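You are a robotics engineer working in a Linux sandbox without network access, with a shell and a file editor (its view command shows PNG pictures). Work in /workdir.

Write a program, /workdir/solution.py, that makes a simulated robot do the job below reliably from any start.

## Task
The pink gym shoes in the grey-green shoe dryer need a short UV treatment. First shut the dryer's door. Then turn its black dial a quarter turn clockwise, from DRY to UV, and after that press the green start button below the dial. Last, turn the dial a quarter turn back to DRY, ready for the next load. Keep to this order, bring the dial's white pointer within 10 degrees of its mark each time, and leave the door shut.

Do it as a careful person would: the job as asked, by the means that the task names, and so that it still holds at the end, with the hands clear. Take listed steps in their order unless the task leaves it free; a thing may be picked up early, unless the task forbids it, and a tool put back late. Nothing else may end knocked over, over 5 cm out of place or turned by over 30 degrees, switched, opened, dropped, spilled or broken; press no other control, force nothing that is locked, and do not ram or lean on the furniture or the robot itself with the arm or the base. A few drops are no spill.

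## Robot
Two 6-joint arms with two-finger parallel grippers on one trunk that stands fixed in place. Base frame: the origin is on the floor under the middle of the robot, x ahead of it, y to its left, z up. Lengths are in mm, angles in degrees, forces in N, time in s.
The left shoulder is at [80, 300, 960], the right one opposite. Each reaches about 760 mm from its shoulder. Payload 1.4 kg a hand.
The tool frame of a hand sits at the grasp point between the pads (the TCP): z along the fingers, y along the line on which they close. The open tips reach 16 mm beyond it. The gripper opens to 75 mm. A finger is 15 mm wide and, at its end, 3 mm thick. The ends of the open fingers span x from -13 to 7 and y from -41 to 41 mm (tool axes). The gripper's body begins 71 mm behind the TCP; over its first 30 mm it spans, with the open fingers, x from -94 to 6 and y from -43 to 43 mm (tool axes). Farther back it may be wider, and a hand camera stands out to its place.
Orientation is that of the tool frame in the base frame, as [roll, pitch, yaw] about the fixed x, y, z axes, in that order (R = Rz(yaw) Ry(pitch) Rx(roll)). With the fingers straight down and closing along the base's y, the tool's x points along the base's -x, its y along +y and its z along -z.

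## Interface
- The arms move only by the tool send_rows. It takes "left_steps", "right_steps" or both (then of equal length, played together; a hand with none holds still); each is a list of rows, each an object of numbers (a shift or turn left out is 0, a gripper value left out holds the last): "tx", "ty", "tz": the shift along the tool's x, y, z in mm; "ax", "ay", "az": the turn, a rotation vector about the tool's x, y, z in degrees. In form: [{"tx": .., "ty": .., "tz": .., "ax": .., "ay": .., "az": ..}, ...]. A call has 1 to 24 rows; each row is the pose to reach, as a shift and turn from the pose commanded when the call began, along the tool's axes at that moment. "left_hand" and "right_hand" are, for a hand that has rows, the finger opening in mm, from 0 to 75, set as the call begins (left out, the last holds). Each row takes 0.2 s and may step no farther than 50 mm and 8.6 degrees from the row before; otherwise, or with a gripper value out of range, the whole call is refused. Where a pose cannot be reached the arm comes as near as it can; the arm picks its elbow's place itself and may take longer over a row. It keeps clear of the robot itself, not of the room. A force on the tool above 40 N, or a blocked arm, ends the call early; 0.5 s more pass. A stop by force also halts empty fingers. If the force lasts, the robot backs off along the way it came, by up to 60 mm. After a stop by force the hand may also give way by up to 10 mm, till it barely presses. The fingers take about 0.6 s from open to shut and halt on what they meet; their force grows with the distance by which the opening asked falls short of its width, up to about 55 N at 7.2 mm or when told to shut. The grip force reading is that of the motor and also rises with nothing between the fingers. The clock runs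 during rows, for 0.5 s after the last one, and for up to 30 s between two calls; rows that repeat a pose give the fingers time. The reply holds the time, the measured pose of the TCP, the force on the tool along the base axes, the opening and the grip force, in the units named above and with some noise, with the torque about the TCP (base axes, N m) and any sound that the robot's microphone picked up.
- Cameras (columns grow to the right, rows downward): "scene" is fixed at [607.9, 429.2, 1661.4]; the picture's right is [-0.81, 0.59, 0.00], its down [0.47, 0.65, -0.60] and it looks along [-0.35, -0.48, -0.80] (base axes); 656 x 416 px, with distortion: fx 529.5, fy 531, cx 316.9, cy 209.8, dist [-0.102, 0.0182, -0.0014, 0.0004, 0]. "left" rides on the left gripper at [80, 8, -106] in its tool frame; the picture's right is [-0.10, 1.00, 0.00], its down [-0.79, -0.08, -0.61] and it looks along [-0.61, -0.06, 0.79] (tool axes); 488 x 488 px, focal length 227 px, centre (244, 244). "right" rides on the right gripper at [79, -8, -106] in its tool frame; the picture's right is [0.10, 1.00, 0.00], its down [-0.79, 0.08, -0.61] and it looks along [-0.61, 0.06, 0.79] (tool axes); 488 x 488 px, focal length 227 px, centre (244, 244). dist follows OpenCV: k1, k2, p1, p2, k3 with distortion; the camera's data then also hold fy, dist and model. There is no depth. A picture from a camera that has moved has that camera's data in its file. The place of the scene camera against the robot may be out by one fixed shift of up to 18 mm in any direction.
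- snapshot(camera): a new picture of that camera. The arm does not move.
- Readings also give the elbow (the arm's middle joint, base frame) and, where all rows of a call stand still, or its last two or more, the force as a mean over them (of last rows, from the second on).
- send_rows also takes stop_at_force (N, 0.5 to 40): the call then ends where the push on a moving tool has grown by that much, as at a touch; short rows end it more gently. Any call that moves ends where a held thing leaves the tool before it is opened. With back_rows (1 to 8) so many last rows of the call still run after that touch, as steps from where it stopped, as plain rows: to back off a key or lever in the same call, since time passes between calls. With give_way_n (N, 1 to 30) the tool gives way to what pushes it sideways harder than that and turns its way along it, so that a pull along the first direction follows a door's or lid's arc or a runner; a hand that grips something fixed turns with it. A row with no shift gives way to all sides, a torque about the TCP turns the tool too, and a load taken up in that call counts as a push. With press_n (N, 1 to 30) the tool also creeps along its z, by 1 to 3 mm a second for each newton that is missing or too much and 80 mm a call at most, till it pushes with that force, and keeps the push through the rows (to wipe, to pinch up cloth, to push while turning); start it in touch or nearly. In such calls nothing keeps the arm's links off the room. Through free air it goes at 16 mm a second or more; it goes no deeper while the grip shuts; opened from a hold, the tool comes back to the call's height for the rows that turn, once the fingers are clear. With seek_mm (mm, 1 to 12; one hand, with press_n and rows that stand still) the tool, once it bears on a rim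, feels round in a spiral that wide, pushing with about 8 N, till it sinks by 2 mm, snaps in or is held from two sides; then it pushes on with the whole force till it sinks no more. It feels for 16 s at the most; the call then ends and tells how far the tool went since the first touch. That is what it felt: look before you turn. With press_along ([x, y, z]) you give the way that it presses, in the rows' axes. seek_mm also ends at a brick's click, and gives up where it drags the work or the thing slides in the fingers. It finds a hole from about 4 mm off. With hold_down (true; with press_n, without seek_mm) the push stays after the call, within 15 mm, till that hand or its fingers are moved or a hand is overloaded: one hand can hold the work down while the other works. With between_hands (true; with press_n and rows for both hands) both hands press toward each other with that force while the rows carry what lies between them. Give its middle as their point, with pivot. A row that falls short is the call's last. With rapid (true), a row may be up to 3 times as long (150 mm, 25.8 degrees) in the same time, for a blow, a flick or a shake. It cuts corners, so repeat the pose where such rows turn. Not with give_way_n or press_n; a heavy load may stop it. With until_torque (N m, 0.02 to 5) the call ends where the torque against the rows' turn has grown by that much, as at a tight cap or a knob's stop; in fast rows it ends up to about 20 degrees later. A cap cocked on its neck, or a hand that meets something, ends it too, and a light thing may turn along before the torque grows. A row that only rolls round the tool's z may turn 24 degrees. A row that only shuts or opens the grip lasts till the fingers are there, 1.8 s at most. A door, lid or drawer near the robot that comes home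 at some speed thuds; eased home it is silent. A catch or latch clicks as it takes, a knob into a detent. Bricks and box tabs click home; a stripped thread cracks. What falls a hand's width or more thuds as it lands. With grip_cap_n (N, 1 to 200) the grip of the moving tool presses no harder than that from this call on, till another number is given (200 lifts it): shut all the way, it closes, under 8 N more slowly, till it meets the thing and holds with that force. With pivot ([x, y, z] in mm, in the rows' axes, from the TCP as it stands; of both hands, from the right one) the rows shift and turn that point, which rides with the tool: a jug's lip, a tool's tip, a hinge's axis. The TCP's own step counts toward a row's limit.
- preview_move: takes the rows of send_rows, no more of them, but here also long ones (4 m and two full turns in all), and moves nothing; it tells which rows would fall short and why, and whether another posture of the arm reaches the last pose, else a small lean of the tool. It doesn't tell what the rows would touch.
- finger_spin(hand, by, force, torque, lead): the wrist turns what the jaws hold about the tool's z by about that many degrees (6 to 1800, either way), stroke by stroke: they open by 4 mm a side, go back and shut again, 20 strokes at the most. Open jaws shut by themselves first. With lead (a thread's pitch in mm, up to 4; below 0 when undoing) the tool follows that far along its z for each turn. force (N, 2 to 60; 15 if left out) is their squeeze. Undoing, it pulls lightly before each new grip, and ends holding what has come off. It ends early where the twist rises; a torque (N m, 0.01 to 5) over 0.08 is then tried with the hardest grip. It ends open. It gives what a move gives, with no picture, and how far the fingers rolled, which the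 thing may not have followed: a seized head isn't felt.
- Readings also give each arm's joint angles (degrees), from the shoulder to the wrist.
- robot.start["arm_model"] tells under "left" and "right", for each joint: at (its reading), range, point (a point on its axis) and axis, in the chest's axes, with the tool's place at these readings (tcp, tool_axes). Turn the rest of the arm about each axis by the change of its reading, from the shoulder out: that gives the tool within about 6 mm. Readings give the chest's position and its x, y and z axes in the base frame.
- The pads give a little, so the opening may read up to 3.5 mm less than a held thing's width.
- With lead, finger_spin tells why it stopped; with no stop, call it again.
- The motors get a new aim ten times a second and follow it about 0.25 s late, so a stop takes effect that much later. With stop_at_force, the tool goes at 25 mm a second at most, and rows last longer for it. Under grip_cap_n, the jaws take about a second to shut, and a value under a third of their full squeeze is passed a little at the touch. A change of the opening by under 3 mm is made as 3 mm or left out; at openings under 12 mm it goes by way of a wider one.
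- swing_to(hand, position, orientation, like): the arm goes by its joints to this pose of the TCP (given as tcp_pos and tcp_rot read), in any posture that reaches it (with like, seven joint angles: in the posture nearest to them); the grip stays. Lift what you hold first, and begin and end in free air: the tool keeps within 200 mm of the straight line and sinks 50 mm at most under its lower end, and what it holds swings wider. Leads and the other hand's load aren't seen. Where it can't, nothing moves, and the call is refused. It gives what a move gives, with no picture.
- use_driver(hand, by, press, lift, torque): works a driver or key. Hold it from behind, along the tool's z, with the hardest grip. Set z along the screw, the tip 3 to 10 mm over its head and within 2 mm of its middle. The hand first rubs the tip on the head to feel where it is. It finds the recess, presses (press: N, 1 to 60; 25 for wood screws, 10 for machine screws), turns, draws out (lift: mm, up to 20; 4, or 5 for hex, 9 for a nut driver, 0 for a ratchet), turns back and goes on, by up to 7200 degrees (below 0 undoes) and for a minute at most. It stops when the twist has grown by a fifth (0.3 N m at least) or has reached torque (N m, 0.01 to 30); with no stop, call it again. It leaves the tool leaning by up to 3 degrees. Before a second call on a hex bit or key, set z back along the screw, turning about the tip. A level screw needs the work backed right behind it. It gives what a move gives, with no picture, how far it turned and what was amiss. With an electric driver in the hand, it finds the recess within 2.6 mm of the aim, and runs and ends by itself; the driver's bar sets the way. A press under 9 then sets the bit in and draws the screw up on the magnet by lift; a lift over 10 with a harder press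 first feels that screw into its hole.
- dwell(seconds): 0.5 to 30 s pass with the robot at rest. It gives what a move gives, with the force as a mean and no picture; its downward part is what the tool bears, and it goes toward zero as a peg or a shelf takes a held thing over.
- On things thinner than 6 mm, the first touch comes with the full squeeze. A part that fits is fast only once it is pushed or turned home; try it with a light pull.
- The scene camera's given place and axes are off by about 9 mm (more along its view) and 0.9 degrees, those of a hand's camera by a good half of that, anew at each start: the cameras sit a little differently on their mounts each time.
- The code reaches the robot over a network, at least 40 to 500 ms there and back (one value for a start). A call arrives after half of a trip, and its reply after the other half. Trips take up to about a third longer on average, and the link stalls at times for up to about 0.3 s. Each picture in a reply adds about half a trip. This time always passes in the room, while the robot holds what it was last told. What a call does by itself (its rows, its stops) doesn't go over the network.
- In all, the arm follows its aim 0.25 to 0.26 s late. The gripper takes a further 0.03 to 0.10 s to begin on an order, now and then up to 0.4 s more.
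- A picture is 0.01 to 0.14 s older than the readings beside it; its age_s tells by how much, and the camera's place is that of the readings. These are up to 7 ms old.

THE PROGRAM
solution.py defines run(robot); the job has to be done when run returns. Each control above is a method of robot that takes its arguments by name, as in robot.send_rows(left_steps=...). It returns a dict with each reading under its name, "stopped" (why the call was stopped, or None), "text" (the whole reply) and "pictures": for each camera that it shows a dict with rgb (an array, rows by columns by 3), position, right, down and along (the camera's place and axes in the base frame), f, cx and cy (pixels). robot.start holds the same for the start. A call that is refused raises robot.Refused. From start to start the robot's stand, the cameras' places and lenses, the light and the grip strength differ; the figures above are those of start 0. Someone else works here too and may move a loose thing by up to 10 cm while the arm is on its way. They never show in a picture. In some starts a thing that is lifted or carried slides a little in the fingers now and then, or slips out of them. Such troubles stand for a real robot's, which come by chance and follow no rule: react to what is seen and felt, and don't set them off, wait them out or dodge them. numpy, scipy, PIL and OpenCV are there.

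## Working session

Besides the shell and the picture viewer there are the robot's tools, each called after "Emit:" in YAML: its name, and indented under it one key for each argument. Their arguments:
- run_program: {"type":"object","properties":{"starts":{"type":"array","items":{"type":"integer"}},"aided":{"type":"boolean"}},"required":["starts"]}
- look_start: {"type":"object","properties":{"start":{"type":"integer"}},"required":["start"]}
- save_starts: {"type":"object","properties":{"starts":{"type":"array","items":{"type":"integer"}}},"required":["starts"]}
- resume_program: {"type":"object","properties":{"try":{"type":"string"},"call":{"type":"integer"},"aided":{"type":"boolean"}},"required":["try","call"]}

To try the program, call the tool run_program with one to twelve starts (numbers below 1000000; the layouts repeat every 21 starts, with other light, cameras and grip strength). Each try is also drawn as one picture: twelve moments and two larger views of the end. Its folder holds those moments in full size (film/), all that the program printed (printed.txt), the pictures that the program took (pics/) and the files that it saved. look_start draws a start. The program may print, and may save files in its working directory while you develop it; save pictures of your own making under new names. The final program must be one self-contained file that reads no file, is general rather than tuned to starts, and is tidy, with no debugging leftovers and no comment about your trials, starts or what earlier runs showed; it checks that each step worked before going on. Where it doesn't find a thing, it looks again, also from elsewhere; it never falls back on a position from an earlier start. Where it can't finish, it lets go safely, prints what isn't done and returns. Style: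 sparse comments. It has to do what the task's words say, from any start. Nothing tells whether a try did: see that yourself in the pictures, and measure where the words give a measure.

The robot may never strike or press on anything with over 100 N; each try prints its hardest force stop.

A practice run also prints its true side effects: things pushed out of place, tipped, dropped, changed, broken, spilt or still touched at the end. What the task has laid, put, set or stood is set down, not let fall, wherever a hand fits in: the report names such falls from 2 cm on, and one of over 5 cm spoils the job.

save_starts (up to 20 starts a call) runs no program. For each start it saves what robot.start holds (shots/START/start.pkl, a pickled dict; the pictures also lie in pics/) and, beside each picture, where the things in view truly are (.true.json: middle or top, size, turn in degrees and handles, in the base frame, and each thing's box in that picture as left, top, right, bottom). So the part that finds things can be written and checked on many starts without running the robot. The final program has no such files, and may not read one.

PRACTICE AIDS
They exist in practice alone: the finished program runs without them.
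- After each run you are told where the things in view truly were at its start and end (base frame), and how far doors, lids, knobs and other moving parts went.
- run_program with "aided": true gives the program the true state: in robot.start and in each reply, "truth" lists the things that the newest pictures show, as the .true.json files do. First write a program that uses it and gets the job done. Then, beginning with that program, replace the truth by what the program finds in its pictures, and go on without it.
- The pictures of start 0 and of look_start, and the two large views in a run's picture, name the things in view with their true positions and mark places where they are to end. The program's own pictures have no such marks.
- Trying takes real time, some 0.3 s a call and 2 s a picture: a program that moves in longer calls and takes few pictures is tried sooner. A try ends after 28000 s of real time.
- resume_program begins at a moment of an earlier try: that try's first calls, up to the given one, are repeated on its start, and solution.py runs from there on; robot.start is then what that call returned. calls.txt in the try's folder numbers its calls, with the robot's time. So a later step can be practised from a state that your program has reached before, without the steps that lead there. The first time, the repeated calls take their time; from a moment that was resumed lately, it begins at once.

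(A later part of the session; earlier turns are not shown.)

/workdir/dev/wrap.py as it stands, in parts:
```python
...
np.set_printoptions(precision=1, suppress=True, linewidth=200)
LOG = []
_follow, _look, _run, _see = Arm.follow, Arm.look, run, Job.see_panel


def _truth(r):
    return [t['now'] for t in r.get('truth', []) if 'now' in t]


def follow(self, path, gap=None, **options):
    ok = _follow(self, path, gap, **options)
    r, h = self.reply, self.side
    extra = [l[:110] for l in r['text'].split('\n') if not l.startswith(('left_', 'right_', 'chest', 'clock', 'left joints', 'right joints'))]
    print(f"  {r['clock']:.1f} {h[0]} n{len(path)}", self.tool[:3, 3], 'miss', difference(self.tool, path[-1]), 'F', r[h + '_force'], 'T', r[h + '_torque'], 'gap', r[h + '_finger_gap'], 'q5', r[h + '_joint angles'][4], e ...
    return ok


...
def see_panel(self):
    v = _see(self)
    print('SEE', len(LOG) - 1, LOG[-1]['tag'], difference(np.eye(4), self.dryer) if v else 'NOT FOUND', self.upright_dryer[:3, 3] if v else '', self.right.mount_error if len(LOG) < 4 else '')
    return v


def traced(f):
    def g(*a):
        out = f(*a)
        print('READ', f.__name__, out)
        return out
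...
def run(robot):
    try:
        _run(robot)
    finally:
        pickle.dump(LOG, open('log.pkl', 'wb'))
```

```bash
cd /workdir && ls runs/005_start1 runs/005_start1/film && cut -c1-260 runs/005_start1/printed.txt | head -40
```

```text
runs/005_start1:
calls.txt
film
film.png
log.pkl
pics
printed.txt
solution.py

runs/005_start1/film:
00_0s.png
01_12s.png
02_19s.png
03_30s.png
04_37s.png
05_50s.png
06_56s.png
07_68s.png
08_73s.png
09_84s.png
10_92s.png
11_102s.png
  3.0 r n12 [ 319.8 -200.4 1060.6] miss [ 0.3  0.3  0.7 -0.4 -0.4 -0.2] F [0.9, 3.3, 3.8] T [-0.04, 0.14, -0.09] gap 75.1 q5 37.9 [] [60.0, 0.0, -0.0]
SEE 1 observe_door/shut_door [ 762.6 -174.1  920.    -1.7    0.1   -0.7] [ 762.9 -170.   924.8] [  8.5  -4.3 -11. ]
READ door_angle 60.5
  7.5 l n11 [ 320.   309.9 1130.2] miss [ 0.2  0.1  0.1 -0.  -0.3 -0. ] F [-0.9, -2.2, -3.8] T [0.04, -0.1, -0.05] gap 19.7 q5 51.7 [] [60.0, 0.0, -0.0]
  10.0 l n10 [ 522.9  296.3 1131.5] miss [-1.3  2.   0.7  0.3  0.1  0.4] F [-3.9, -2.7, -2.2] T [-0.01, 0.08, 0.03] gap 0.0 q5 14.7 [] [60.0, 0.0, -0.0]
  12.5 l n9 [ 528.1  299.  1028.8] miss [ 6.6 -3.  -0.2  0.1  0.6 -0.5] F [-0.9, -1.7, 2.4] T [-0.02, 0.07, 0.02] gap 0.0 q5 -9.5 [] [60.0, 0.0, -0.0]
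  14.1 l n5 [ 549.4  247.  1015. ] miss [-7.9  1.5  2.5 -0.4 -0.7  0.2] F [-6.3, 0.8, -0.4] T [0.04, 0.04, -0.07] gap 0.0 q5 -15.6 [] [60.0, 0.0, -0.0]
  19.4 l n24 [ 688.9  110.9 1024.8] miss [ 5.7 -2.3 -0.3 -0.2  0.2 -0.4] F [-6.3, 2.3, -0.1] T [0.04, -0.01, -0.01] gap 0.0 q5 -27.9 [] [12.3, 0.0, -0.0, -0.0]
SEE 2 push_door/shut_door [ 763.4 -173.9  919.7   -1.9    0.5   -0.6] [ 764.5 -169.7  927.8] [  8.5  -4.3 -11. ]
READ door_angle 12.0
  22.8 l n11 [ 731.3   96.7 1022. ] miss [ 3.4  0.7 -0.8  0.1  0.8  0.3] F [-7.6, 2.3, -0.1] T [-0.02, -0.06, -0.04] gap 0.0 q5 -25.1 ['heard: click'] [-0.0, 0.0, -0.0, -0.0]
SEE 3 push_door/shut_door [ 763.1 -173.9  919.7   -1.8    0.2   -0.9] [ 763.7 -169.7  925.6] 
READ door_angle 0.0
  25.1 l n6 [ 666.5  109.  1010.3] miss [-14.1   0.9  -5.    0.   -1.7  -0.3] F [5.5, -1.2, -0.5] T [0.03, 0.04, -0.02] gap 0.0 q5 -34.6 [] [-0.0, 0.0, -0.0, -0.0]
  26.8 l n5 [ 607.2  120.4 1081.5] miss [ 7.1  0.7  0.9 -0.1  1.2  0.2] F [4.5, -1.1, 0.0] T [0.03, -0.04, -0.03] gap 0.0 q5 -28.4 [] [-0.0, 0.0, -0.0, -0.0]
  30.4 l n15 [ 317.8  310.9 1129.8] miss [-1.4 -0.9  1.7  0.2 -0.5  0.3] F [0.4, -1.0, -1.2] T [-0.01, -0.05, 0.06] gap 0.0 q5 52.2 [] [-0.0, 0.0, -0.0]
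SEE 4 observe_door/shut_door [ 762.5 -174.   919.9   -1.8    0.2   -1.2] [ 763.1 -169.7  926. ] 
READ door_angle -0.5
  34.5 r n15 [ 644.6 -169.4  947. ] miss [ 1.  -1.3  3.3  0.7 -0.1  0.1] F [-6.6, -2.9, 1.0] T [-0.05, 0.03, 0.05] gap 75.1 q5 -33.5 [] [-0.0, 0.0, -0.0, -0.0]
SEE 5 observe_panel/set_dial [ 760.9 -172.8  920.3   -1.8    0.7   -0.3] [ 760.5 -174.   923.5] 
READ pointer_angle -44.917595605834144
  37.1 r n9 [ 704.6 -174.7  922.2] miss [ 0.9  2.5 -1.6 -0.6 -0.2 -0.3] F [-0.2, -1.3, -0.3] T [0.03, 0.07, -0.05] gap 68.0 q5 -41.6 [] [-0.0, 0.0, -0.0, -0.0]
  38.0 r n2 [ 707.9 -172.5  918.7] miss [ 0.1 -1.7 -0.3  0.2 -0.1  0. ] F [-4.9, -1.1, 0.7] T [-0.01, 0.04, -0.06] gap 68.0 q5 -42.5 [] [-0.0, 0.0, -0.0, -0.0]
  39.0 r n2 [ 708.5 -172.6  920.6] miss [ 1.3 -0.2 -0.7  0.   0.3 -0.1] F [-2.1, -0.9, 1.1] T [-0.04, 0.07, -0.06] gap 68.0 q5 -43.0 [] [-0.0, 0.0, -0.0, -0.0]
SEE 6 line_up/turn_dial/set_dial [ 760.2 -171.2  921.1   -1.8    1.1   -0.4] [ 759.4 -172.5  926.5] 
  41.3 r n5 [ 734.5 -169.5  923.1] miss [ 3.6  0.1  1.7  0.   0.1 -0.2] F [-5.3, -1.5, 1.5] T [0.03, 0.01, -0.02] gap 68.0 q5 -45.2 [] [-0.0, 0.0, -0.0, -0.0]
  42.3 r n2 [ 736.8 -172.2  919.7] miss [-0.6 -0.6 -0.7  0.  -0.  -0.1] F [-5.1, -2.9, 2.7] T [0.0, 0.04, -0.05] gap 68.0 q5 -45.2 [] [-0.0, 0.0, -0.0, -0.0]
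SEE 7 line_up/turn_dial/set_dial [ 760.5 -172.5  921.7   -1.7    1.1   -0.5] [ 759.5 -174.   926.5] 
  45.6 r n4 [ 737.  -173.2  920.4] miss [-0.3  1.2 -0.2 -0.3  0.1  0.2] F [-6.7, -1.8, 2.5] T [0.02, 0.09, 0.2] gap 39.8 q5 -45.6 [] [-0.0, 0.1, -0.0, -0.0]
  50.2 r n20 [ 739.5 -172.1  918.8] miss [-0.7  2.8 -2.6 -0.6  0.1  2. ] F [-0.8, 0.4, 1.5] T [-0.35, 0.28, -0.2] gap 39.8 q5 -47.3 [] [-0.0, 90.0, -0.0, -0.0]
  51.8 r n4 [ 739.5 -170.3  920.1] miss [-0.3 -2.2  0.1  0.4 -0.1 -1.4] F [0.2, -0.6, 0.7] T [-0.05, 0.06, -0.03] gap 67.7 q5 -47.4 [] [-0.0, 90.0, -0.0, -0.0]
  53.2 r n4 [ 695.4 -172.3  910.1] miss [-6.   9.5 -1.3 -0.3 -0.9  0.1] F [5.0, 0.9, -1.0] T [-0.06, 0.04, 0.01] gap 67.7 q5 -55.6 [] [-0.0, 90.0, -0.0, -0.0]
  55.6 r n9 [ 646.2 -169.1  953. ] miss [ 4.1 -1.4  0.7  0.2  0.8 -1. ] F [4.4, -0.3, -3.4] T [0.1, -0.14, 0.03] gap 74.8 q5 -32.5 [] [-0.0, 90.0, -0.0, -0.0]
SEE 8 observe_panel/set_dial [ 760.  -173.3  921.5   -1.9    0.7   -0.3] [ 759.6 -174.3  924.7] 
READ pointer_angle 45.00911909291129
  57.6 r n6 [ 679.3 -150.3  864.9] miss [ 3.6  2.6  5.1  0.1 -0.5  0.3] F [-1.9, -0.4, 1.0] T [0.02, 0.06, -0.01] gap 42.8 q5 -43.6 [] [-0.0, 90.0, -0.0, -0.0]
  59.3 r n5 [ 704.5 -145.3  863.3] miss [ 3.4 -2.6 -0.3 -0.1  0.8 -0.1] F [-8.7, -1.3, 2.5] T [-0.03, -0.02, -0.04] gap 5.4 q5 -41.4 [] [-0.0, 90.0, -0.0, -0.0]
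  60.3 r n2 [ 704.5 -146.9  861.7] miss [ 1.8 -1.  -0.5 -0.1  0.5  0. ] F [-1.1, -0.6, 1.2] T [-0.02, 0.01, -0.04] gap 0.0 q5 -41.0 [] [-0.0, 90.0, -0.0, -0.0]
  61.2 r n2 [ 704.6 -148.7  860.3] miss [ 0.4  0.7 -0.9 -0.2  0.2  0. ] F [-1.9, 0.3, 1.2] T [-0.01, -0.05, -0.04] gap 0.0 q5 -40.7 [] [-0.0, 90.0, -0.0, -0.0]
SEE 9 line_up/press_start [ 761.5 -172.1  921.3   -1.8    0.7   -0.2] [ 759.9 -176.   923.3] 
```

View /workdir/runs/005_start1/film.png

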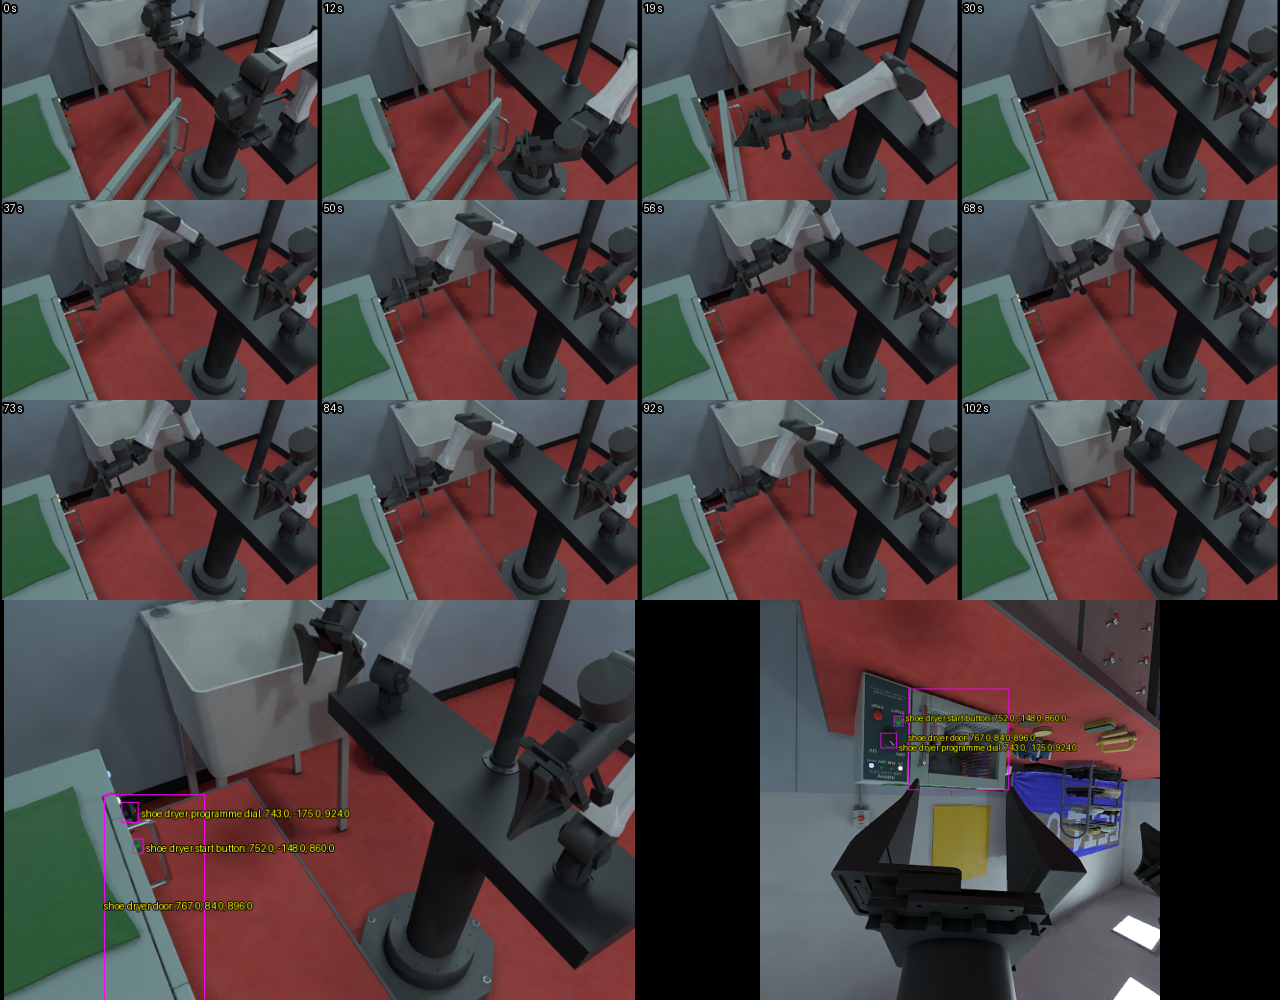

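```bash
cd /workdir && for s in 5 9; do cut -c1-230 runs/005_start$s/printed.txt | head -24; echo; done
```

```text
  3.1 r n12 [ 321.6 -202.7 1062.6] miss [ 2.1  3.1  1.5 -0.3 -0.4 -0.4] F [2.5, -0.9, 3.8] T [0.01, 0.13, 0.05] gap 75.0 q5 38.1 [] [60.0, 0.0, -0.0]
SEE 1 observe_door/shut_door [ 750.  -107.6  891.2    0.3    3.8    1.2] [ 760.2 -108.2  926. ] [-8.8 -1.7 11.2]
READ door_angle 60.5
  8.6 l n12 [ 317.4  307.1 1123.4] miss [-6.9  2.9 -1.8  0.1 -1.  -0. ] F [-0.9, -2.0, -5.2] T [-0.02, -0.03, 0.09] gap 3.9 q5 51.6 [] [60.0, 0.0, -0.0]
  11.3 l n9 [ 504.1  350.3 1142.9] miss [8.1 0.7 4.1 0.2 0.6 0.2] F [-3.7, -2.4, -2.9] T [-0.01, 0.05, 0.05] gap 0.0 q5 20.4 [] [60.0, 0.0, -0.0]
  14.1 l n9 [ 511.8  353.3 1031.7] miss [ 8.5 -5.6 -1.6  0.2  1.  -0.9] F [0.0, -0.8, 1.8] T [-0.03, 0.05, 0.06] gap 0.0 q5 -5.9 [] [60.0, 0.0, -0.0]
  16.1 l n5 [ 533.9  299.5 1016.9] miss [-7.   1.4  0.4 -0.3 -0.7  0.2] F [-3.8, -0.2, -0.8] T [0.01, 0.02, 0.02] gap 0.0 q5 -11.5 [] [60.0, 0.0, -0.0]
  21.8 l n24 [ 673.6  170.  1020.6] miss [-0.5 -1.9  1.9 -0.1 -0.4 -0.3] F [-4.4, 2.3, 1.0] T [0.04, 0.12, -0.04] gap 0.0 q5 -28.1 [] [20.3, 0.0, -0.0, -0.0]
SEE 2 push_door/shut_door [ 748.4 -108.3  891.7    0.3    3.4    0.6] [ 757.6 -109.1  922.8] [-8.8 -1.7 11.2]
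READ door_angle 19.5
  27.1 l n17 [ 745.   156.7 1026.2] miss [ 6.4 -0.6 -1.7 -0.   0.9  0.4] F [-13.3, 4.1, -1.6] T [-0.06, -0.11, -0.09] gap 0.0 q5 -24.7 ['heard: click'] [-0.0, 0.0, -0.0, -0.0]
SEE 3 push_door/shut_door [ 747.3 -108.6  891.9    0.3    3.2    0.1] [ 755.9 -109.3  920.6] 
READ door_angle 0.0
  30.2 l n6 [ 678.7  160.  1015.5] miss [-13.    2.2  -4.5   0.   -1.6  -0.3] F [4.7, -0.7, 0.5] T [0.01, 0.04, -0.05] gap 0.0 q5 -34.2 [] [-0.0, 0.0, -0.0, -0.0]
  32.1 l n5 [ 621.3  165.9 1085.2] miss [ 5.9 -1.  -1.9 -0.1  1.2  0.2] F [2.6, -0.4, 0.6] T [-0.03, -0.06, -0.03] gap 0.0 q5 -27.9 [] [-0.0, 0.0, -0.0, -0.0]
  36.0 l n15 [ 314.9  307.1 1130.5] miss [-2.6  2.9  4.5  0.3 -0.3  0.3] F [0.8, 0.3, 0.0] T [-0.03, -0.01, 0.01] gap 0.0 q5 52.5 [] [-0.0, 0.0, -0.0]
SEE 4 observe_door/shut_door [ 748.6 -108.4  891.5    0.3    3.5    0.3] [ 757.8 -109.   923. ] 
READ door_angle 0.0
  41.2 r n16 [ 630.3 -108.2  922.1] miss [-2.6 -1.1  4.5  0.4  0.1  0.4] F [-2.1, 0.2, -0.9] T [-0.07, -0.01, -0.04] gap 75.0 q5 -30.5 [] [-0.0, 0.0, -0.0, -0.0]
SEE 5 observe_panel/set_dial [ 767.1 -123.3  905.7   -0.5    3.1    2.1] [ 765.3 -123.7  918.8] 
READ pointer_angle -45.15268121042276
  44.6 r n9 [ 711.4 -119.9  913.3] miss [ 8.7 -0.3 -1.7 -0.2  0.2 -0.5] F [-7.1, -2.0, 1.2] T [0.06, -0.02, 0.02] gap 68.1 q5 -34.1 [] [-0.0, 0.0, -0.0, -0.0]
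  46.1 r n3 [ 715.2 -125.1  911.6] miss [ 3.8  2.2 -0.6 -0.2  0.5 -0.2] F [-2.1, -1.3, 4.4] T [0.01, 0.15, -0.01] gap 68.1 q5 -36.4 [] [-0.0, 0.0, -0.0, -0.0]
  47.5 r n2 [ 714.5 -127.1  909.4] miss [ 0.7  1.9 -0.1 -0.1  0.3 -0. ] F [-4.0, -1.1, 1.8] T [0.02, -0.07, -0.01] gap 68.1 q5 -36.7 [] [-0.0, 0.0, -0.0, -0.0]

  3.0 r n12 [ 319.4 -199.8 1060.6] miss [ 0.2 -0.5  0.7 -0.3 -0.5 -0.1] F [1.3, 1.7, 2.7] T [-0.01, 0.06, -0.05] gap 74.9 q5 38.0 [] [60.0, 0.0, -0.0]
SEE 1 observe_door/shut_door [ 759.9 -108.8  946.7    3.5   -0.7   -0.4] [ 758.5 -116.6  929.9] [-3.6 -6.2  1.4]
READ door_angle 60.5
  7.2 l n11 [ 319.6  310.4 1130.5] miss [ 0.2 -0.4  0.6 -0.2 -0.2 -0.1] F [2.1, 2.4, 3.2] T [0.02, 0.13, -0.06] gap 19.1 q5 51.7 [] [60.0, 0.0, -0.0]
  9.8 l n10 [ 515.7  347.7 1138.3] miss [ 0.3  2.1  1.2  0.3 -0.   0. ] F [0.8, -1.2, 1.1] T [0.05, 0.13, 0.05] gap 0.0 q5 19.1 [] [60.0, 0.0, -0.0]
  12.1 l n9 [ 520.8  349.9 1032.6] miss [ 5.4 -2.2 -0.8 -0.   0.4 -0.3] F [0.0, -0.5, 1.3] T [-0.03, 0.05, 0.05] gap 0.0 q5 -5.5 [] [60.0, 0.0, -0.0, -0.0]
  13.7 l n5 [ 542.4  298.7 1019.7] miss [-8.5  1.3  2.4 -0.1 -0.6  0.2] F [-2.9, 0.3, -0.9] T [0.01, 0.08, -0.07] gap 0.0 q5 -12.2 [] [60.0, 0.0, -0.0, -0.0]
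  19.1 l n24 [ 683.1  163.3 1029.8] miss [ 5.3 -2.2 -0.6 -0.   0.2 -0.2] F [-7.2, 1.1, 0.2] T [-0.01, -0.02, -0.03] gap 0.0 q5 -27.1 [] [13.4, 0.0, -0.0, -0.0, -0.0]
SEE 2 push_door/shut_door [ 760.6 -108.5  946.7    3.6   -0.6   -0.3] [ 759.3 -116.3  930.5] [-3.6 -6.2  1.4]
READ door_angle 14.0
  22.7 l n12 [ 732.7  149.5 1027.6] miss [ 3.9 -0.3 -0.3 -0.   0.3  0.1] F [-10.9, 2.2, 0.2] T [-0.07, -0.1, -0.03] gap 0.0 q5 -25.5 ['heard: click'] [-0.0, 0.0, -0.0, -0.0, -0.0]
SEE 3 push_door/shut_door [ 760.5 -108.9  946.7    3.6   -0.9   -0.8] [ 758.6 -117.   927.6] 
READ door_angle 0.0
  24.9 l n6 [ 667.6  158.9 1016.3] miss [-14.3   0.2  -5.2   0.   -1.3   0. ] F [5.3, -1.6, -0.3] T [0.04, 0.05, -0.05] gap 0.0 q5 -34.9 [] [-0.0, 0.0, -0.0, -0.0, -0.0]
  26.6 l n5 [ 608.1  167.3 1086.8] miss [ 6.3  0.4  0.5 -0.1  1.2  0.1] F [2.7, -0.5, -0.4] T [0.01, -0.12, -0.07] gap 0.0 q5 -27.9 [] [-0.0, 0.0, -0.0, -0.0]
  29.9 l n14 [ 317.   307.2 1130.3] miss [-1.5  2.8  2.6  0.2 -0.3  0.4] F [-1.1, -2.4, -4.1] T [-0.01, -0.1, 0.09] gap 0.0 q5 52.1 [] [-0.0, 0.0, -0.0]
SEE 4 observe_door/shut_door [ 760.5 -108.5  946.7    3.6   -0.9   -0.6] [ 758.6 -116.4  928. ] 
READ door_angle 0.0
  34.1 r n16 [ 643.9 -109.3  975.1] miss [4.9 0.2 2.1 0.5 0.3 0.2] F [-4.5, -2.5, 1.0] T [-0.06, -0.01, 0.1] gap 74.9 q5 -28.6 [] [-0.0, 0.0, -0.0, -0.0]
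SEE 5 observe_panel/set_dial [ 757.9 -118.2  938.9    3.2   -2.3    1.5] [ 758.5 -117.6  929.5] 
READ pointer_angle -45.00675252085179
  36.7 r n9 [ 699.7 -117.4  935.9] miss [ 2.6 -2.1  0.2 -0.3 -0.1 -0.4] F [-7.9, -2.8, 0.3] T [-0.01, -0.05, 0.07] gap 67.9 q5 -42.3 [] [-0.0, 0.0, -0.0, -0.0]
  37.7 r n2 [ 705.3 -119.4  937. ] miss [ 1.8  0.1 -0.3 -0.   0.3 -0.2] F [-2.5, 0.1, 1.5] T [0.0, 0.09, -0.05] gap 67.9 q5 -43.5 [] [-0.0, 0.0, -0.0, -0.0]
  38.7 r n2 [ 705.6 -120.8  936.8] miss [ 0.7  1.1 -0.6 -0.1  0.2 -0.3] F [-4.1, -1.0, 1.0] T [0.04, 0.02, -0.02] gap 67.9 q5 -43.4 [] [-0.0, 0.0, -0.0, -0.0]
```

```bash
cd /workdir && python - <<'E'
s=open('dev/wrap.py').read()
s=s.replace("LOG = []\n","LOG = []\nTRACE = []\n\n\ndef note(*a):\n    TRACE.append(' '.join(str(x) for x in a))\n\n\n")
s=s.replace("    print(f\"  {r['clock']","    note(f\"  {r['clock']").replace("    print('SEE'","    note('SEE'").replace("        print('READ'","        note('READ'")
s=s.replace("        pickle.dump(LOG, open('log.pkl', 'wb'))","        pickle.dump(LOG, open('log.pkl', 'wb'))\n        open('trace.txt', 'w').write('\\n'.join(TRACE) + '\\n')")
open('dev/wrap.py','w').write(s)
E
cat dev/final.py dev/wrap.py > solution.py; grep -n "note(" dev/wrap.py | cut -c1-80
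```

```text
9:def note(*a):
24:    note(f"  {r['clock']:.1f} {h[0]} n{len(path)}", self.tool[:3, 3], 'miss',
39:    note('SEE', len(LOG) - 1, LOG[-1]['tag'], difference(np.eye(4), self.drye
46:        note('READ', f.__name__, out)
```

Emit:
run_program:
  starts: [2,3,4,6,7,8,10,11,12,13,14,15]
  aided: true

```text
start 2: the program ran to its end; ended at 170 s after 103 calls; force stops 0; side effects: none; picture: runs/006_start2/film.png
truly, at the start (base frame, mm): shoe dryer door middle [577.0, 233.0, 896.0], turned to 60.0 degrees (shut 0.0, open 115.0); shoe dryer programme dial middle [743.0, -125.0, 924.0], turned to 0.0 degrees (shut 0.0, open 90.0); shoe dryer start button middle [752.0, -98.0, 860.0], slid to -0.0 (shut 0.0, open 4.0)
truly, at the end (base frame, mm): shoe dryer door middle [767.0, 134.0, 896.0], turned to -0.0 degrees (shut 0.0, open 115.0); shoe dryer programme dial middle [743.0, -125.0, 924.0], turned to -0.0 degrees (shut 0.0, open 90.0); shoe dryer start button middle [752.0, -98.0, 860.0], slid to -0.0 (shut 0.0, open 4.0)
truly, parts that move: shoe dryer door turns from 0 (shut) to 115 (open) degrees: 60 at the start, -0 to 60 on the way, -0 at the end; shoe dryer programme dial turns from 0 (shut) to 90 (open) degrees: 0 at the start, 0 to 90 on the way, -0 at the end; shoe dryer start button slides from 0 (shut) to 4 (open) mm: -0 at the start, -0 to 2.9 on the way, -0 at the end; shoe dryer stop button slides from 0 (shut) to 4 (open) mm: -0 at the start, -0 to -0 on the way, -0 at the end
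Done: door shut, UV treatment run, dial back on DRY.

start 3: the program ran to its end; ended at 112 s after 79 calls; force stops 0; side effects: none; picture: runs/006_start3/film.png
truly, at the start (base frame, mm): shoe dryer door middle [427.0, 183.0, 896.0], turned to 60.0 degrees (shut 0.0, open 115.0); shoe dryer programme dial middle [593.0, -175.0, 924.0], turned to 0.0 degrees (shut 0.0, open 90.0); shoe dryer start button middle [602.0, -148.0, 860.0], slid to -0.0 (shut 0.0, open 4.0); shoe dryer stop button middle [602.0, -202.0, 860.0], slid to -0.0 (shut 0.0, open 4.0); wax tin lid middle [595.0, 410.0, 744.0], turned -90.0 degrees; sponge middle [410.0, 630.0, 756.0]
truly, at the end (base frame, mm): shoe dryer door middle [617.0, 84.0, 896.0], turned to -0.0 degrees (shut 0.0, open 115.0); shoe dryer programme dial middle [593.0, -175.0, 924.0], turned to -0.0 degrees (shut 0.0, open 90.0); shoe dryer start button middle [602.0, -148.0, 860.0], slid to -0.0 (shut 0.0, open 4.0); shoe dryer stop button middle [602.0, -202.0, 860.0], slid to -0.0 (shut 0.0, open 4.0)
truly, parts that move: shoe dryer door turns from 0 (shut) to 115 (open) degrees: 60 at the start, -0 to 60 on the way, -0 at the end; shoe dryer programme dial turns from 0 (shut) to 90 (open) degrees: 0 at the start, 0 to 90 on the way, -0 at the end; shoe dryer start button slides from 0 (shut) to 4 (open) mm: -0 at the start, -0 to 4 on the way, -0 at the end; shoe dryer stop button slides from 0 (shut) to 4 (open) mm: -0 at the start, -0 to -0 on the way, -0 at the end
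Done: door shut, UV treatment run, dial back on DRY.

start 4: the program ran to its end; ended at 123 s after 74 calls; force stops 0; side effects: none; picture: runs/006_start4/film.png
truly, at the start (base frame, mm): shoe dryer door middle [577.0, 183.0, 896.0], turned to 60.0 degrees (shut 0.0, open 115.0); shoe dryer programme dial middle [743.0, -175.0, 924.0], turned to 0.0 degrees (shut 0.0, open 90.0); shoe dryer start button middle [752.0, -148.0, 860.0], slid to -0.0 (shut 0.0, open 4.0)
truly, at the end (base frame, mm): shoe dryer door middle [767.0, 84.0, 896.0], turned to -0.0 degrees (shut 0.0, open 115.0); shoe dryer programme dial middle [743.0, -175.0, 924.0], turned to -0.0 degrees (shut 0.0, open 90.0); shoe dryer start button middle [752.0, -148.0, 860.0], slid to -0.0 (shut 0.0, open 4.0)
truly, parts that move: shoe dryer door turns from 0 (shut) to 115 (open) degrees: 60 at the start, -0 to 60 on the way, -0 at the end; shoe dryer programme dial turns from 0 (shut) to 90 (open) degrees: 0 at the start, 0 to 90 on the way, -0 at the end; shoe dryer start button slides from 0 (shut) to 4 (open) mm: -0 at the start, -0 to 1.6 on the way, -0 at the end; shoe dryer stop button slides from 0 (shut) to 4 (open) mm: -0 at the start, -0 to -0 on the way, -0 at the end
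Done: door shut, UV treatment run, dial back on DRY.

start 6: the program ran to its end; ended at 146 s after 83 calls; force stops 0; side effects: none; picture: runs/006_start6/film.png
truly, at the start (base frame, mm): shoe dryer door middle [427.0, 183.0, 896.0], turned to 60.0 degrees (shut 0.0, open 115.0); shoe dryer programme dial middle [593.0, -175.0, 924.0], turned to 0.0 degrees (shut 0.0, open 90.0); shoe dryer start button middle [602.0, -148.0, 860.0], slid to -0.0 (shut 0.0, open 4.0); shoe dryer stop button middle [602.0, -202.0, 860.0], slid to -0.0 (shut 0.0, open 4.0); wax tin lid middle [595.0, 410.0, 744.0], turned -90.0 degrees; sponge middle [410.0, 630.0, 756.0]
truly, at the end (base frame, mm): shoe dryer door middle [617.0, 84.0, 896.0], turned to -0.0 degrees (shut 0.0, open 115.0); shoe dryer programme dial middle [593.0, -175.0, 924.0], turned to -0.0 degrees (shut 0.0, open 90.0); shoe dryer start button middle [602.0, -148.0, 860.0], slid to -0.0 (shut 0.0, open 4.0); shoe dryer stop button middle [602.0, -202.0, 860.0], slid to -0.0 (shut 0.0, open 4.0)
truly, parts that move: shoe dryer door turns from 0 (shut) to 115 (open) degrees: 60 at the start, -0 to 60 on the way, -0 at the end; shoe dryer programme dial turns from 0 (shut) to 90 (open) degrees: 0 at the start, 0 to 90 on the way, -0 at the end; shoe dryer start button slides from 0 (shut) to 4 (open) mm: -0 at the start, -0 to 2.9 on the way, -0 at the end; shoe dryer stop button slides from 0 (shut) to 4 (open) mm: -0 at the start, -0 to -0 on the way, -0 at the end; small spray bottle trigger turns from 0 (shut) to 20 (open) degrees: -0 at the start, -0 to -0 on the way, -0 at the end
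Done: door shut, UV treatment run, dial back on DRY.

start 7: the program ran to its end; ended at 127 s after 72 calls; force stops 0; side effects: none; picture: runs/006_start7/film.png
truly, at the start (base frame, mm): shoe dryer door middle [577.0, 183.0, 896.0], turned to 60.0 degrees (shut 0.0, open 115.0); shoe dryer programme dial middle [743.0, -175.0, 924.0], turned to 0.0 degrees (shut 0.0, open 90.0); shoe dryer start button middle [752.0, -148.0, 860.0], slid to -0.0 (shut 0.0, open 4.0); sponge middle [560.0, 630.0, 756.0]; wax tin lid middle [745.0, 410.0, 744.0], turned -90.0 degrees
truly, at the end (base frame, mm): shoe dryer door middle [767.0, 84.0, 896.0], turned to -0.0 degrees (shut 0.0, open 115.0); shoe dryer programme dial middle [743.0, -175.0, 924.0], turned to -0.0 degrees (shut 0.0, open 90.0); shoe dryer start button middle [752.0, -148.0, 860.0], slid to -0.0 (shut 0.0, open 4.0)
truly, parts that move: shoe dryer door turns from 0 (shut) to 115 (open) degrees: 60 at the start, -0 to 60 on the way, -0 at the end; shoe dryer programme dial turns from 0 (shut) to 90 (open) degrees: 0 at the start, 0 to 90 on the way, -0 at the end; shoe dryer start button slides from 0 (shut) to 4 (open) mm: -0 at the start, -0 to 4 on the way, -0 at the end; shoe dryer stop button slides from 0 (shut) to 4 (open) mm: -0 at the start, -0 to -0 on the way, -0 at the end
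Done: door shut, UV treatment run, dial back on DRY.

start 8: the program ran to its end; ended at 107 s after 63 calls; force stops 0; side effects: none; picture: runs/006_start8/film.png
truly, at the start (base frame, mm): shoe dryer door middle [577.0, 233.0, 896.0], turned to 60.0 degrees (shut 0.0, open 115.0); shoe dryer programme dial middle [743.0, -125.0, 924.0], turned to 0.0 degrees (shut 0.0, open 90.0); shoe dryer start button middle [752.0, -98.0, 860.0], slid to -0.0 (shut 0.0, open 4.0)
truly, at the end (base frame, mm): shoe dryer door middle [767.0, 134.0, 896.0], turned to -0.0 degrees (shut 0.0, open 115.0); shoe dryer programme dial middle [743.0, -125.0, 924.0], turned to -0.0 degrees (shut 0.0, open 90.0); shoe dryer start button middle [752.0, -98.0, 860.0], slid to -0.0 (shut 0.0, open 4.0)
truly, parts that move: shoe dryer door turns from 0 (shut) to 115 (open) degrees: 60 at the start, -0 to 60 on the way, -0 at the end; shoe dryer programme dial turns from 0 (shut) to 90 (open) degrees: 0 at the start, 0 to 90 on the way, -0 at the end; shoe dryer start button slides from 0 (shut) to 4 (open) mm: -0 at the start, -0 to 2.6 on the way, -0 at the end; shoe dryer stop button slides from 0 (shut) to 4 (open) mm: -0 at the start, -0 to -0 on the way, -0 at the end
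Done: door shut, UV treatment run, dial back on DRY.

start 10: the program ran to its end; ended at 125 s after 70 calls; force stops 0; side effects: none; picture: runs/006_start10/film.png
truly, at the start (base frame, mm): shoe dryer door middle [577.0, 233.0, 896.0], turned to 60.0 degrees (shut 0.0, open 115.0); shoe dryer programme dial middle [743.0, -125.0, 924.0], turned to 0.0 degrees (shut 0.0, open 90.0); shoe dryer start button middle [752.0, -98.0, 860.0], slid to -0.0 (shut 0.0, open 4.0); shoe dryer stop button middle [752.0, -152.0, 860.0], slid to -0.0 (shut 0.0, open 4.0); wax tin lid middle [745.0, 460.0, 744.0], turned -90.0 degrees; sponge middle [560.0, 680.0, 756.0]
truly, at the end (base frame, mm): shoe dryer door middle [767.0, 134.0, 896.0], turned to -0.0 degrees (shut 0.0, open 115.0); shoe dryer programme dial middle [743.0, -125.0, 924.0], turned to 0.1 degrees (shut 0.0, open 90.0); shoe dryer start button middle [752.0, -98.0, 860.0], slid to -0.0 (shut 0.0, open 4.0)
truly, parts that move: shoe dryer door turns from 0 (shut) to 115 (open) degrees: 60 at the start, -0 to 60 on the way, -0 at the end; shoe dryer programme dial turns from 0 (shut) to 90 (open) degrees: 0 at the start, 0 to 90 on the way, 0.1 at the end; shoe dryer start button slides from 0 (shut) to 4 (open) mm: -0 at the start, -0 to 2.6 on the way, -0 at the end; shoe dryer stop button slides from 0 (shut) to 4 (open) mm: -0 at the start, -0 to -0 on the way, -0 at the end
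Done: door shut, UV treatment run, dial back on DRY.

start 11: the program ran to its end; ended at 154 s after 96 calls; force stops 0; side effects: none; picture: runs/006_start11/film.png
truly, at the start (base frame, mm): shoe dryer door middle [577.0, 233.0, 896.0], turned to 60.0 degrees (shut 0.0, open 115.0); shoe dryer programme dial middle [743.0, -125.0, 924.0], turned to 0.0 degrees (shut 0.0, open 90.0); shoe dryer start button middle [752.0, -98.0, 860.0], slid to -0.0 (shut 0.0, open 4.0)
truly, at the end (base frame, mm): shoe dryer door middle [767.0, 134.0, 896.0], turned to -0.0 degrees (shut 0.0, open 115.0); shoe dryer programme dial middle [743.0, -125.0, 924.0], turned to -0.0 degrees (shut 0.0, open 90.0); shoe dryer start button middle [752.0, -98.0, 860.0], slid to -0.0 (shut 0.0, open 4.0)
truly, parts that move: shoe dryer door turns from 0 (shut) to 115 (open) degrees: 60 at the start, -0 to 60 on the way, -0 at the end; shoe dryer programme dial turns from 0 (shut) to 90 (open) degrees: 0 at the start, 0 to 90 on the way, -0 at the end; shoe dryer start button slides from 0 (shut) to 4 (open) mm: -0 at the start, -0 to 3.9 on the way, -0 at the end; shoe dryer stop button slides from 0 (shut) to 4 (open) mm: -0 at the start, -0 to -0 on the way, -0 at the end
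Done: door shut, UV treatment run, dial back on DRY.

start 12: the program ran to its end; ended at 123 s after 72 calls; force stops 0; side effects: none; picture: runs/006_start12/film.png
truly, at the start (base frame, mm): shoe dryer door middle [577.0, 233.0, 896.0], turned to 60.0 degrees (shut 0.0, open 115.0); shoe dryer programme dial middle [743.0, -125.0, 924.0], turned to 0.0 degrees (shut 0.0, open 90.0); shoe dryer start button middle [752.0, -98.0, 860.0], slid to -0.0 (shut 0.0, open 4.0)
truly, at the end (base frame, mm): shoe dryer door middle [767.0, 134.0, 896.0], turned to -0.0 degrees (shut 0.0, open 115.0); shoe dryer programme dial middle [743.0, -125.0, 924.0], turned to 90.0 degrees (shut 0.0, open 90.0); shoe dryer start button middle [752.0, -98.0, 860.0], slid to -0.0 (shut 0.0, open 4.0); shoe dryer stop button middle [752.0, -152.0, 860.0], slid to -0.0 (shut 0.0, open 4.0); microfibre cloth middle [971.0, 69.0, 1043.0], its own corners [[791.0, 224.0, 1043.0], [818.0, -99.0, 1044.0], [1140.0, -79.0, 1043.0], [1114.0, 243.0, 1045.0]], 100% lying open; gym shoe middle [970.0, 82.0, 830.0], turned 0.0 degrees
truly, parts that move: shoe dryer door turns from 0 (shut) to 115 (open) degrees: 60 at the start, -0 to 60 on the way, -0 at the end; shoe dryer programme dial turns from 0 (shut) to 90 (open) degrees: 0 at the start, 0 to 90 on the way, 90 at the end; shoe dryer start button slides from 0 (shut) to 4 (open) mm: -0 at the start, -0 to 1.5 on the way, -0 at the end; shoe dryer stop button slides from 0 (shut) to 4 (open) mm: -0 at the start, -0 to -0 on the way, -0 at the end
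Stopped because the lamps could not be seen. Not done: press START; wait for UV OK; turn the dial back to DRY; draw back and see that the door is still shut.

start 13: the program ran to its end; ended at 119 s after 85 calls; force stops 0; side effects: none; picture: runs/006_start13/film.png
truly, at the start (base frame, mm): shoe dryer door middle [577.0, 233.0, 896.0], turned to 60.0 degrees (shut 0.0, open 115.0); shoe dryer programme dial middle [743.0, -125.0, 924.0], turned to 0.0 degrees (shut 0.0, open 90.0); shoe dryer start button middle [752.0, -98.0, 860.0], slid to -0.0 (shut 0.0, open 4.0); shoe dryer stop button middle [752.0, -152.0, 860.0], slid to -0.0 (shut 0.0, open 4.0); wax tin lid middle [745.0, 460.0, 744.0], turned -90.0 degrees; sponge middle [560.0, 680.0, 756.0]
truly, at the end (base frame, mm): shoe dryer door middle [767.0, 134.0, 896.0], turned to -0.0 degrees (shut 0.0, open 115.0); shoe dryer programme dial middle [743.0, -125.0, 924.0], turned to -0.0 degrees (shut 0.0, open 90.0); shoe dryer start button middle [752.0, -98.0, 860.0], slid to -0.0 (shut 0.0, open 4.0)
truly, parts that move: shoe dryer door turns from 0 (shut) to 115 (open) degrees: 60 at the start, -0 to 60 on the way, -0 at the end; shoe dryer programme dial turns from 0 (shut) to 90 (open) degrees: 0 at the start, 0 to 90 on the way, -0 at the end; shoe dryer start button slides from 0 (shut) to 4 (open) mm: -0 at the start, -0 to 3.8 on the way, -0 at the end; shoe dryer stop button slides from 0 (shut) to 4 (open) mm: -0 at the start, -0 to -0 on the way, -0 at the end
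Done: door shut, UV treatment run, dial back on DRY.

start 14: the program ran to its end; ended at 124 s after 88 calls; force stops 0; side effects: none; picture: runs/006_start14/film.png
truly, at the start (base frame, mm): shoe dryer door middle [577.0, 233.0, 896.0], turned to 60.0 degrees (shut 0.0, open 115.0); shoe dryer programme dial middle [743.0, -125.0, 924.0], turned to 0.0 degrees (shut 0.0, open 90.0); shoe dryer start button middle [752.0, -98.0, 860.0], slid to -0.0 (shut 0.0, open 4.0)
truly, at the end (base frame, mm): shoe dryer door middle [767.0, 134.0, 896.0], turned to -0.0 degrees (shut 0.0, open 115.0); shoe dryer programme dial middle [743.0, -125.0, 924.0], turned to -0.0 degrees (shut 0.0, open 90.0); shoe dryer start button middle [752.0, -98.0, 860.0], slid to -0.0 (shut 0.0, open 4.0)
truly, parts that move: shoe dryer door turns from 0 (shut) to 115 (open) degrees: 60 at the start, -0 to 60 on the way, -0 at the end; shoe dryer programme dial turns from 0 (shut) to 90 (open) degrees: 0 at the start, 0 to 90 on the way, -0 at the end; shoe dryer start button slides from 0 (shut) to 4 (open) mm: -0 at the start, -0 to 3.8 on the way, -0 at the end; shoe dryer stop button slides from 0 (shut) to 4 (open) mm: -0 at the start, -0 to -0 on the way, -0 at the end
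Done: door shut, UV treatment run, dial back on DRY.

start 15: the program ran to its end; ended at 121 s after 79 calls; force stops 0; side effects: none; picture: runs/006_start15/film.png
truly, at the start (base frame, mm): shoe dryer door middle [577.0, 233.0, 896.0], turned to 60.0 degrees (shut 0.0, open 115.0); shoe dryer programme dial middle [743.0, -125.0, 924.0], turned to 0.0 degrees (shut 0.0, open 90.0); shoe dryer start button middle [752.0, -98.0, 860.0], slid to -0.0 (shut 0.0, open 4.0)
truly, at the end (base frame, mm): shoe dryer door middle [767.0, 134.0, 896.0], turned to -0.0 degrees (shut 0.0, open 115.0); shoe dryer programme dial middle [743.0, -125.0, 924.0], turned to -0.0 degrees (shut 0.0, open 90.0); shoe dryer start button middle [752.0, -98.0, 860.0], slid to -0.0 (shut 0.0, open 4.0)
truly, parts that move: shoe dryer door turns from 0 (shut) to 115 (open) degrees: 60 at the start, -0 to 60 on the way, -0 at the end; shoe dryer programme dial turns from 0 (shut) to 90 (open) degrees: 0 at the start, 0 to 90 on the way, -0 at the end; shoe dryer start button slides from 0 (shut) to 4 (open) mm: -0 at the start, -0 to 3.1 on the way, -0 at the end; shoe dryer stop button slides from 0 (shut) to 4 (open) mm: -0 at the start, -0 to -0 on the way, -0 at the end
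Done: door shut, UV treatment run, dial back on DRY.
```

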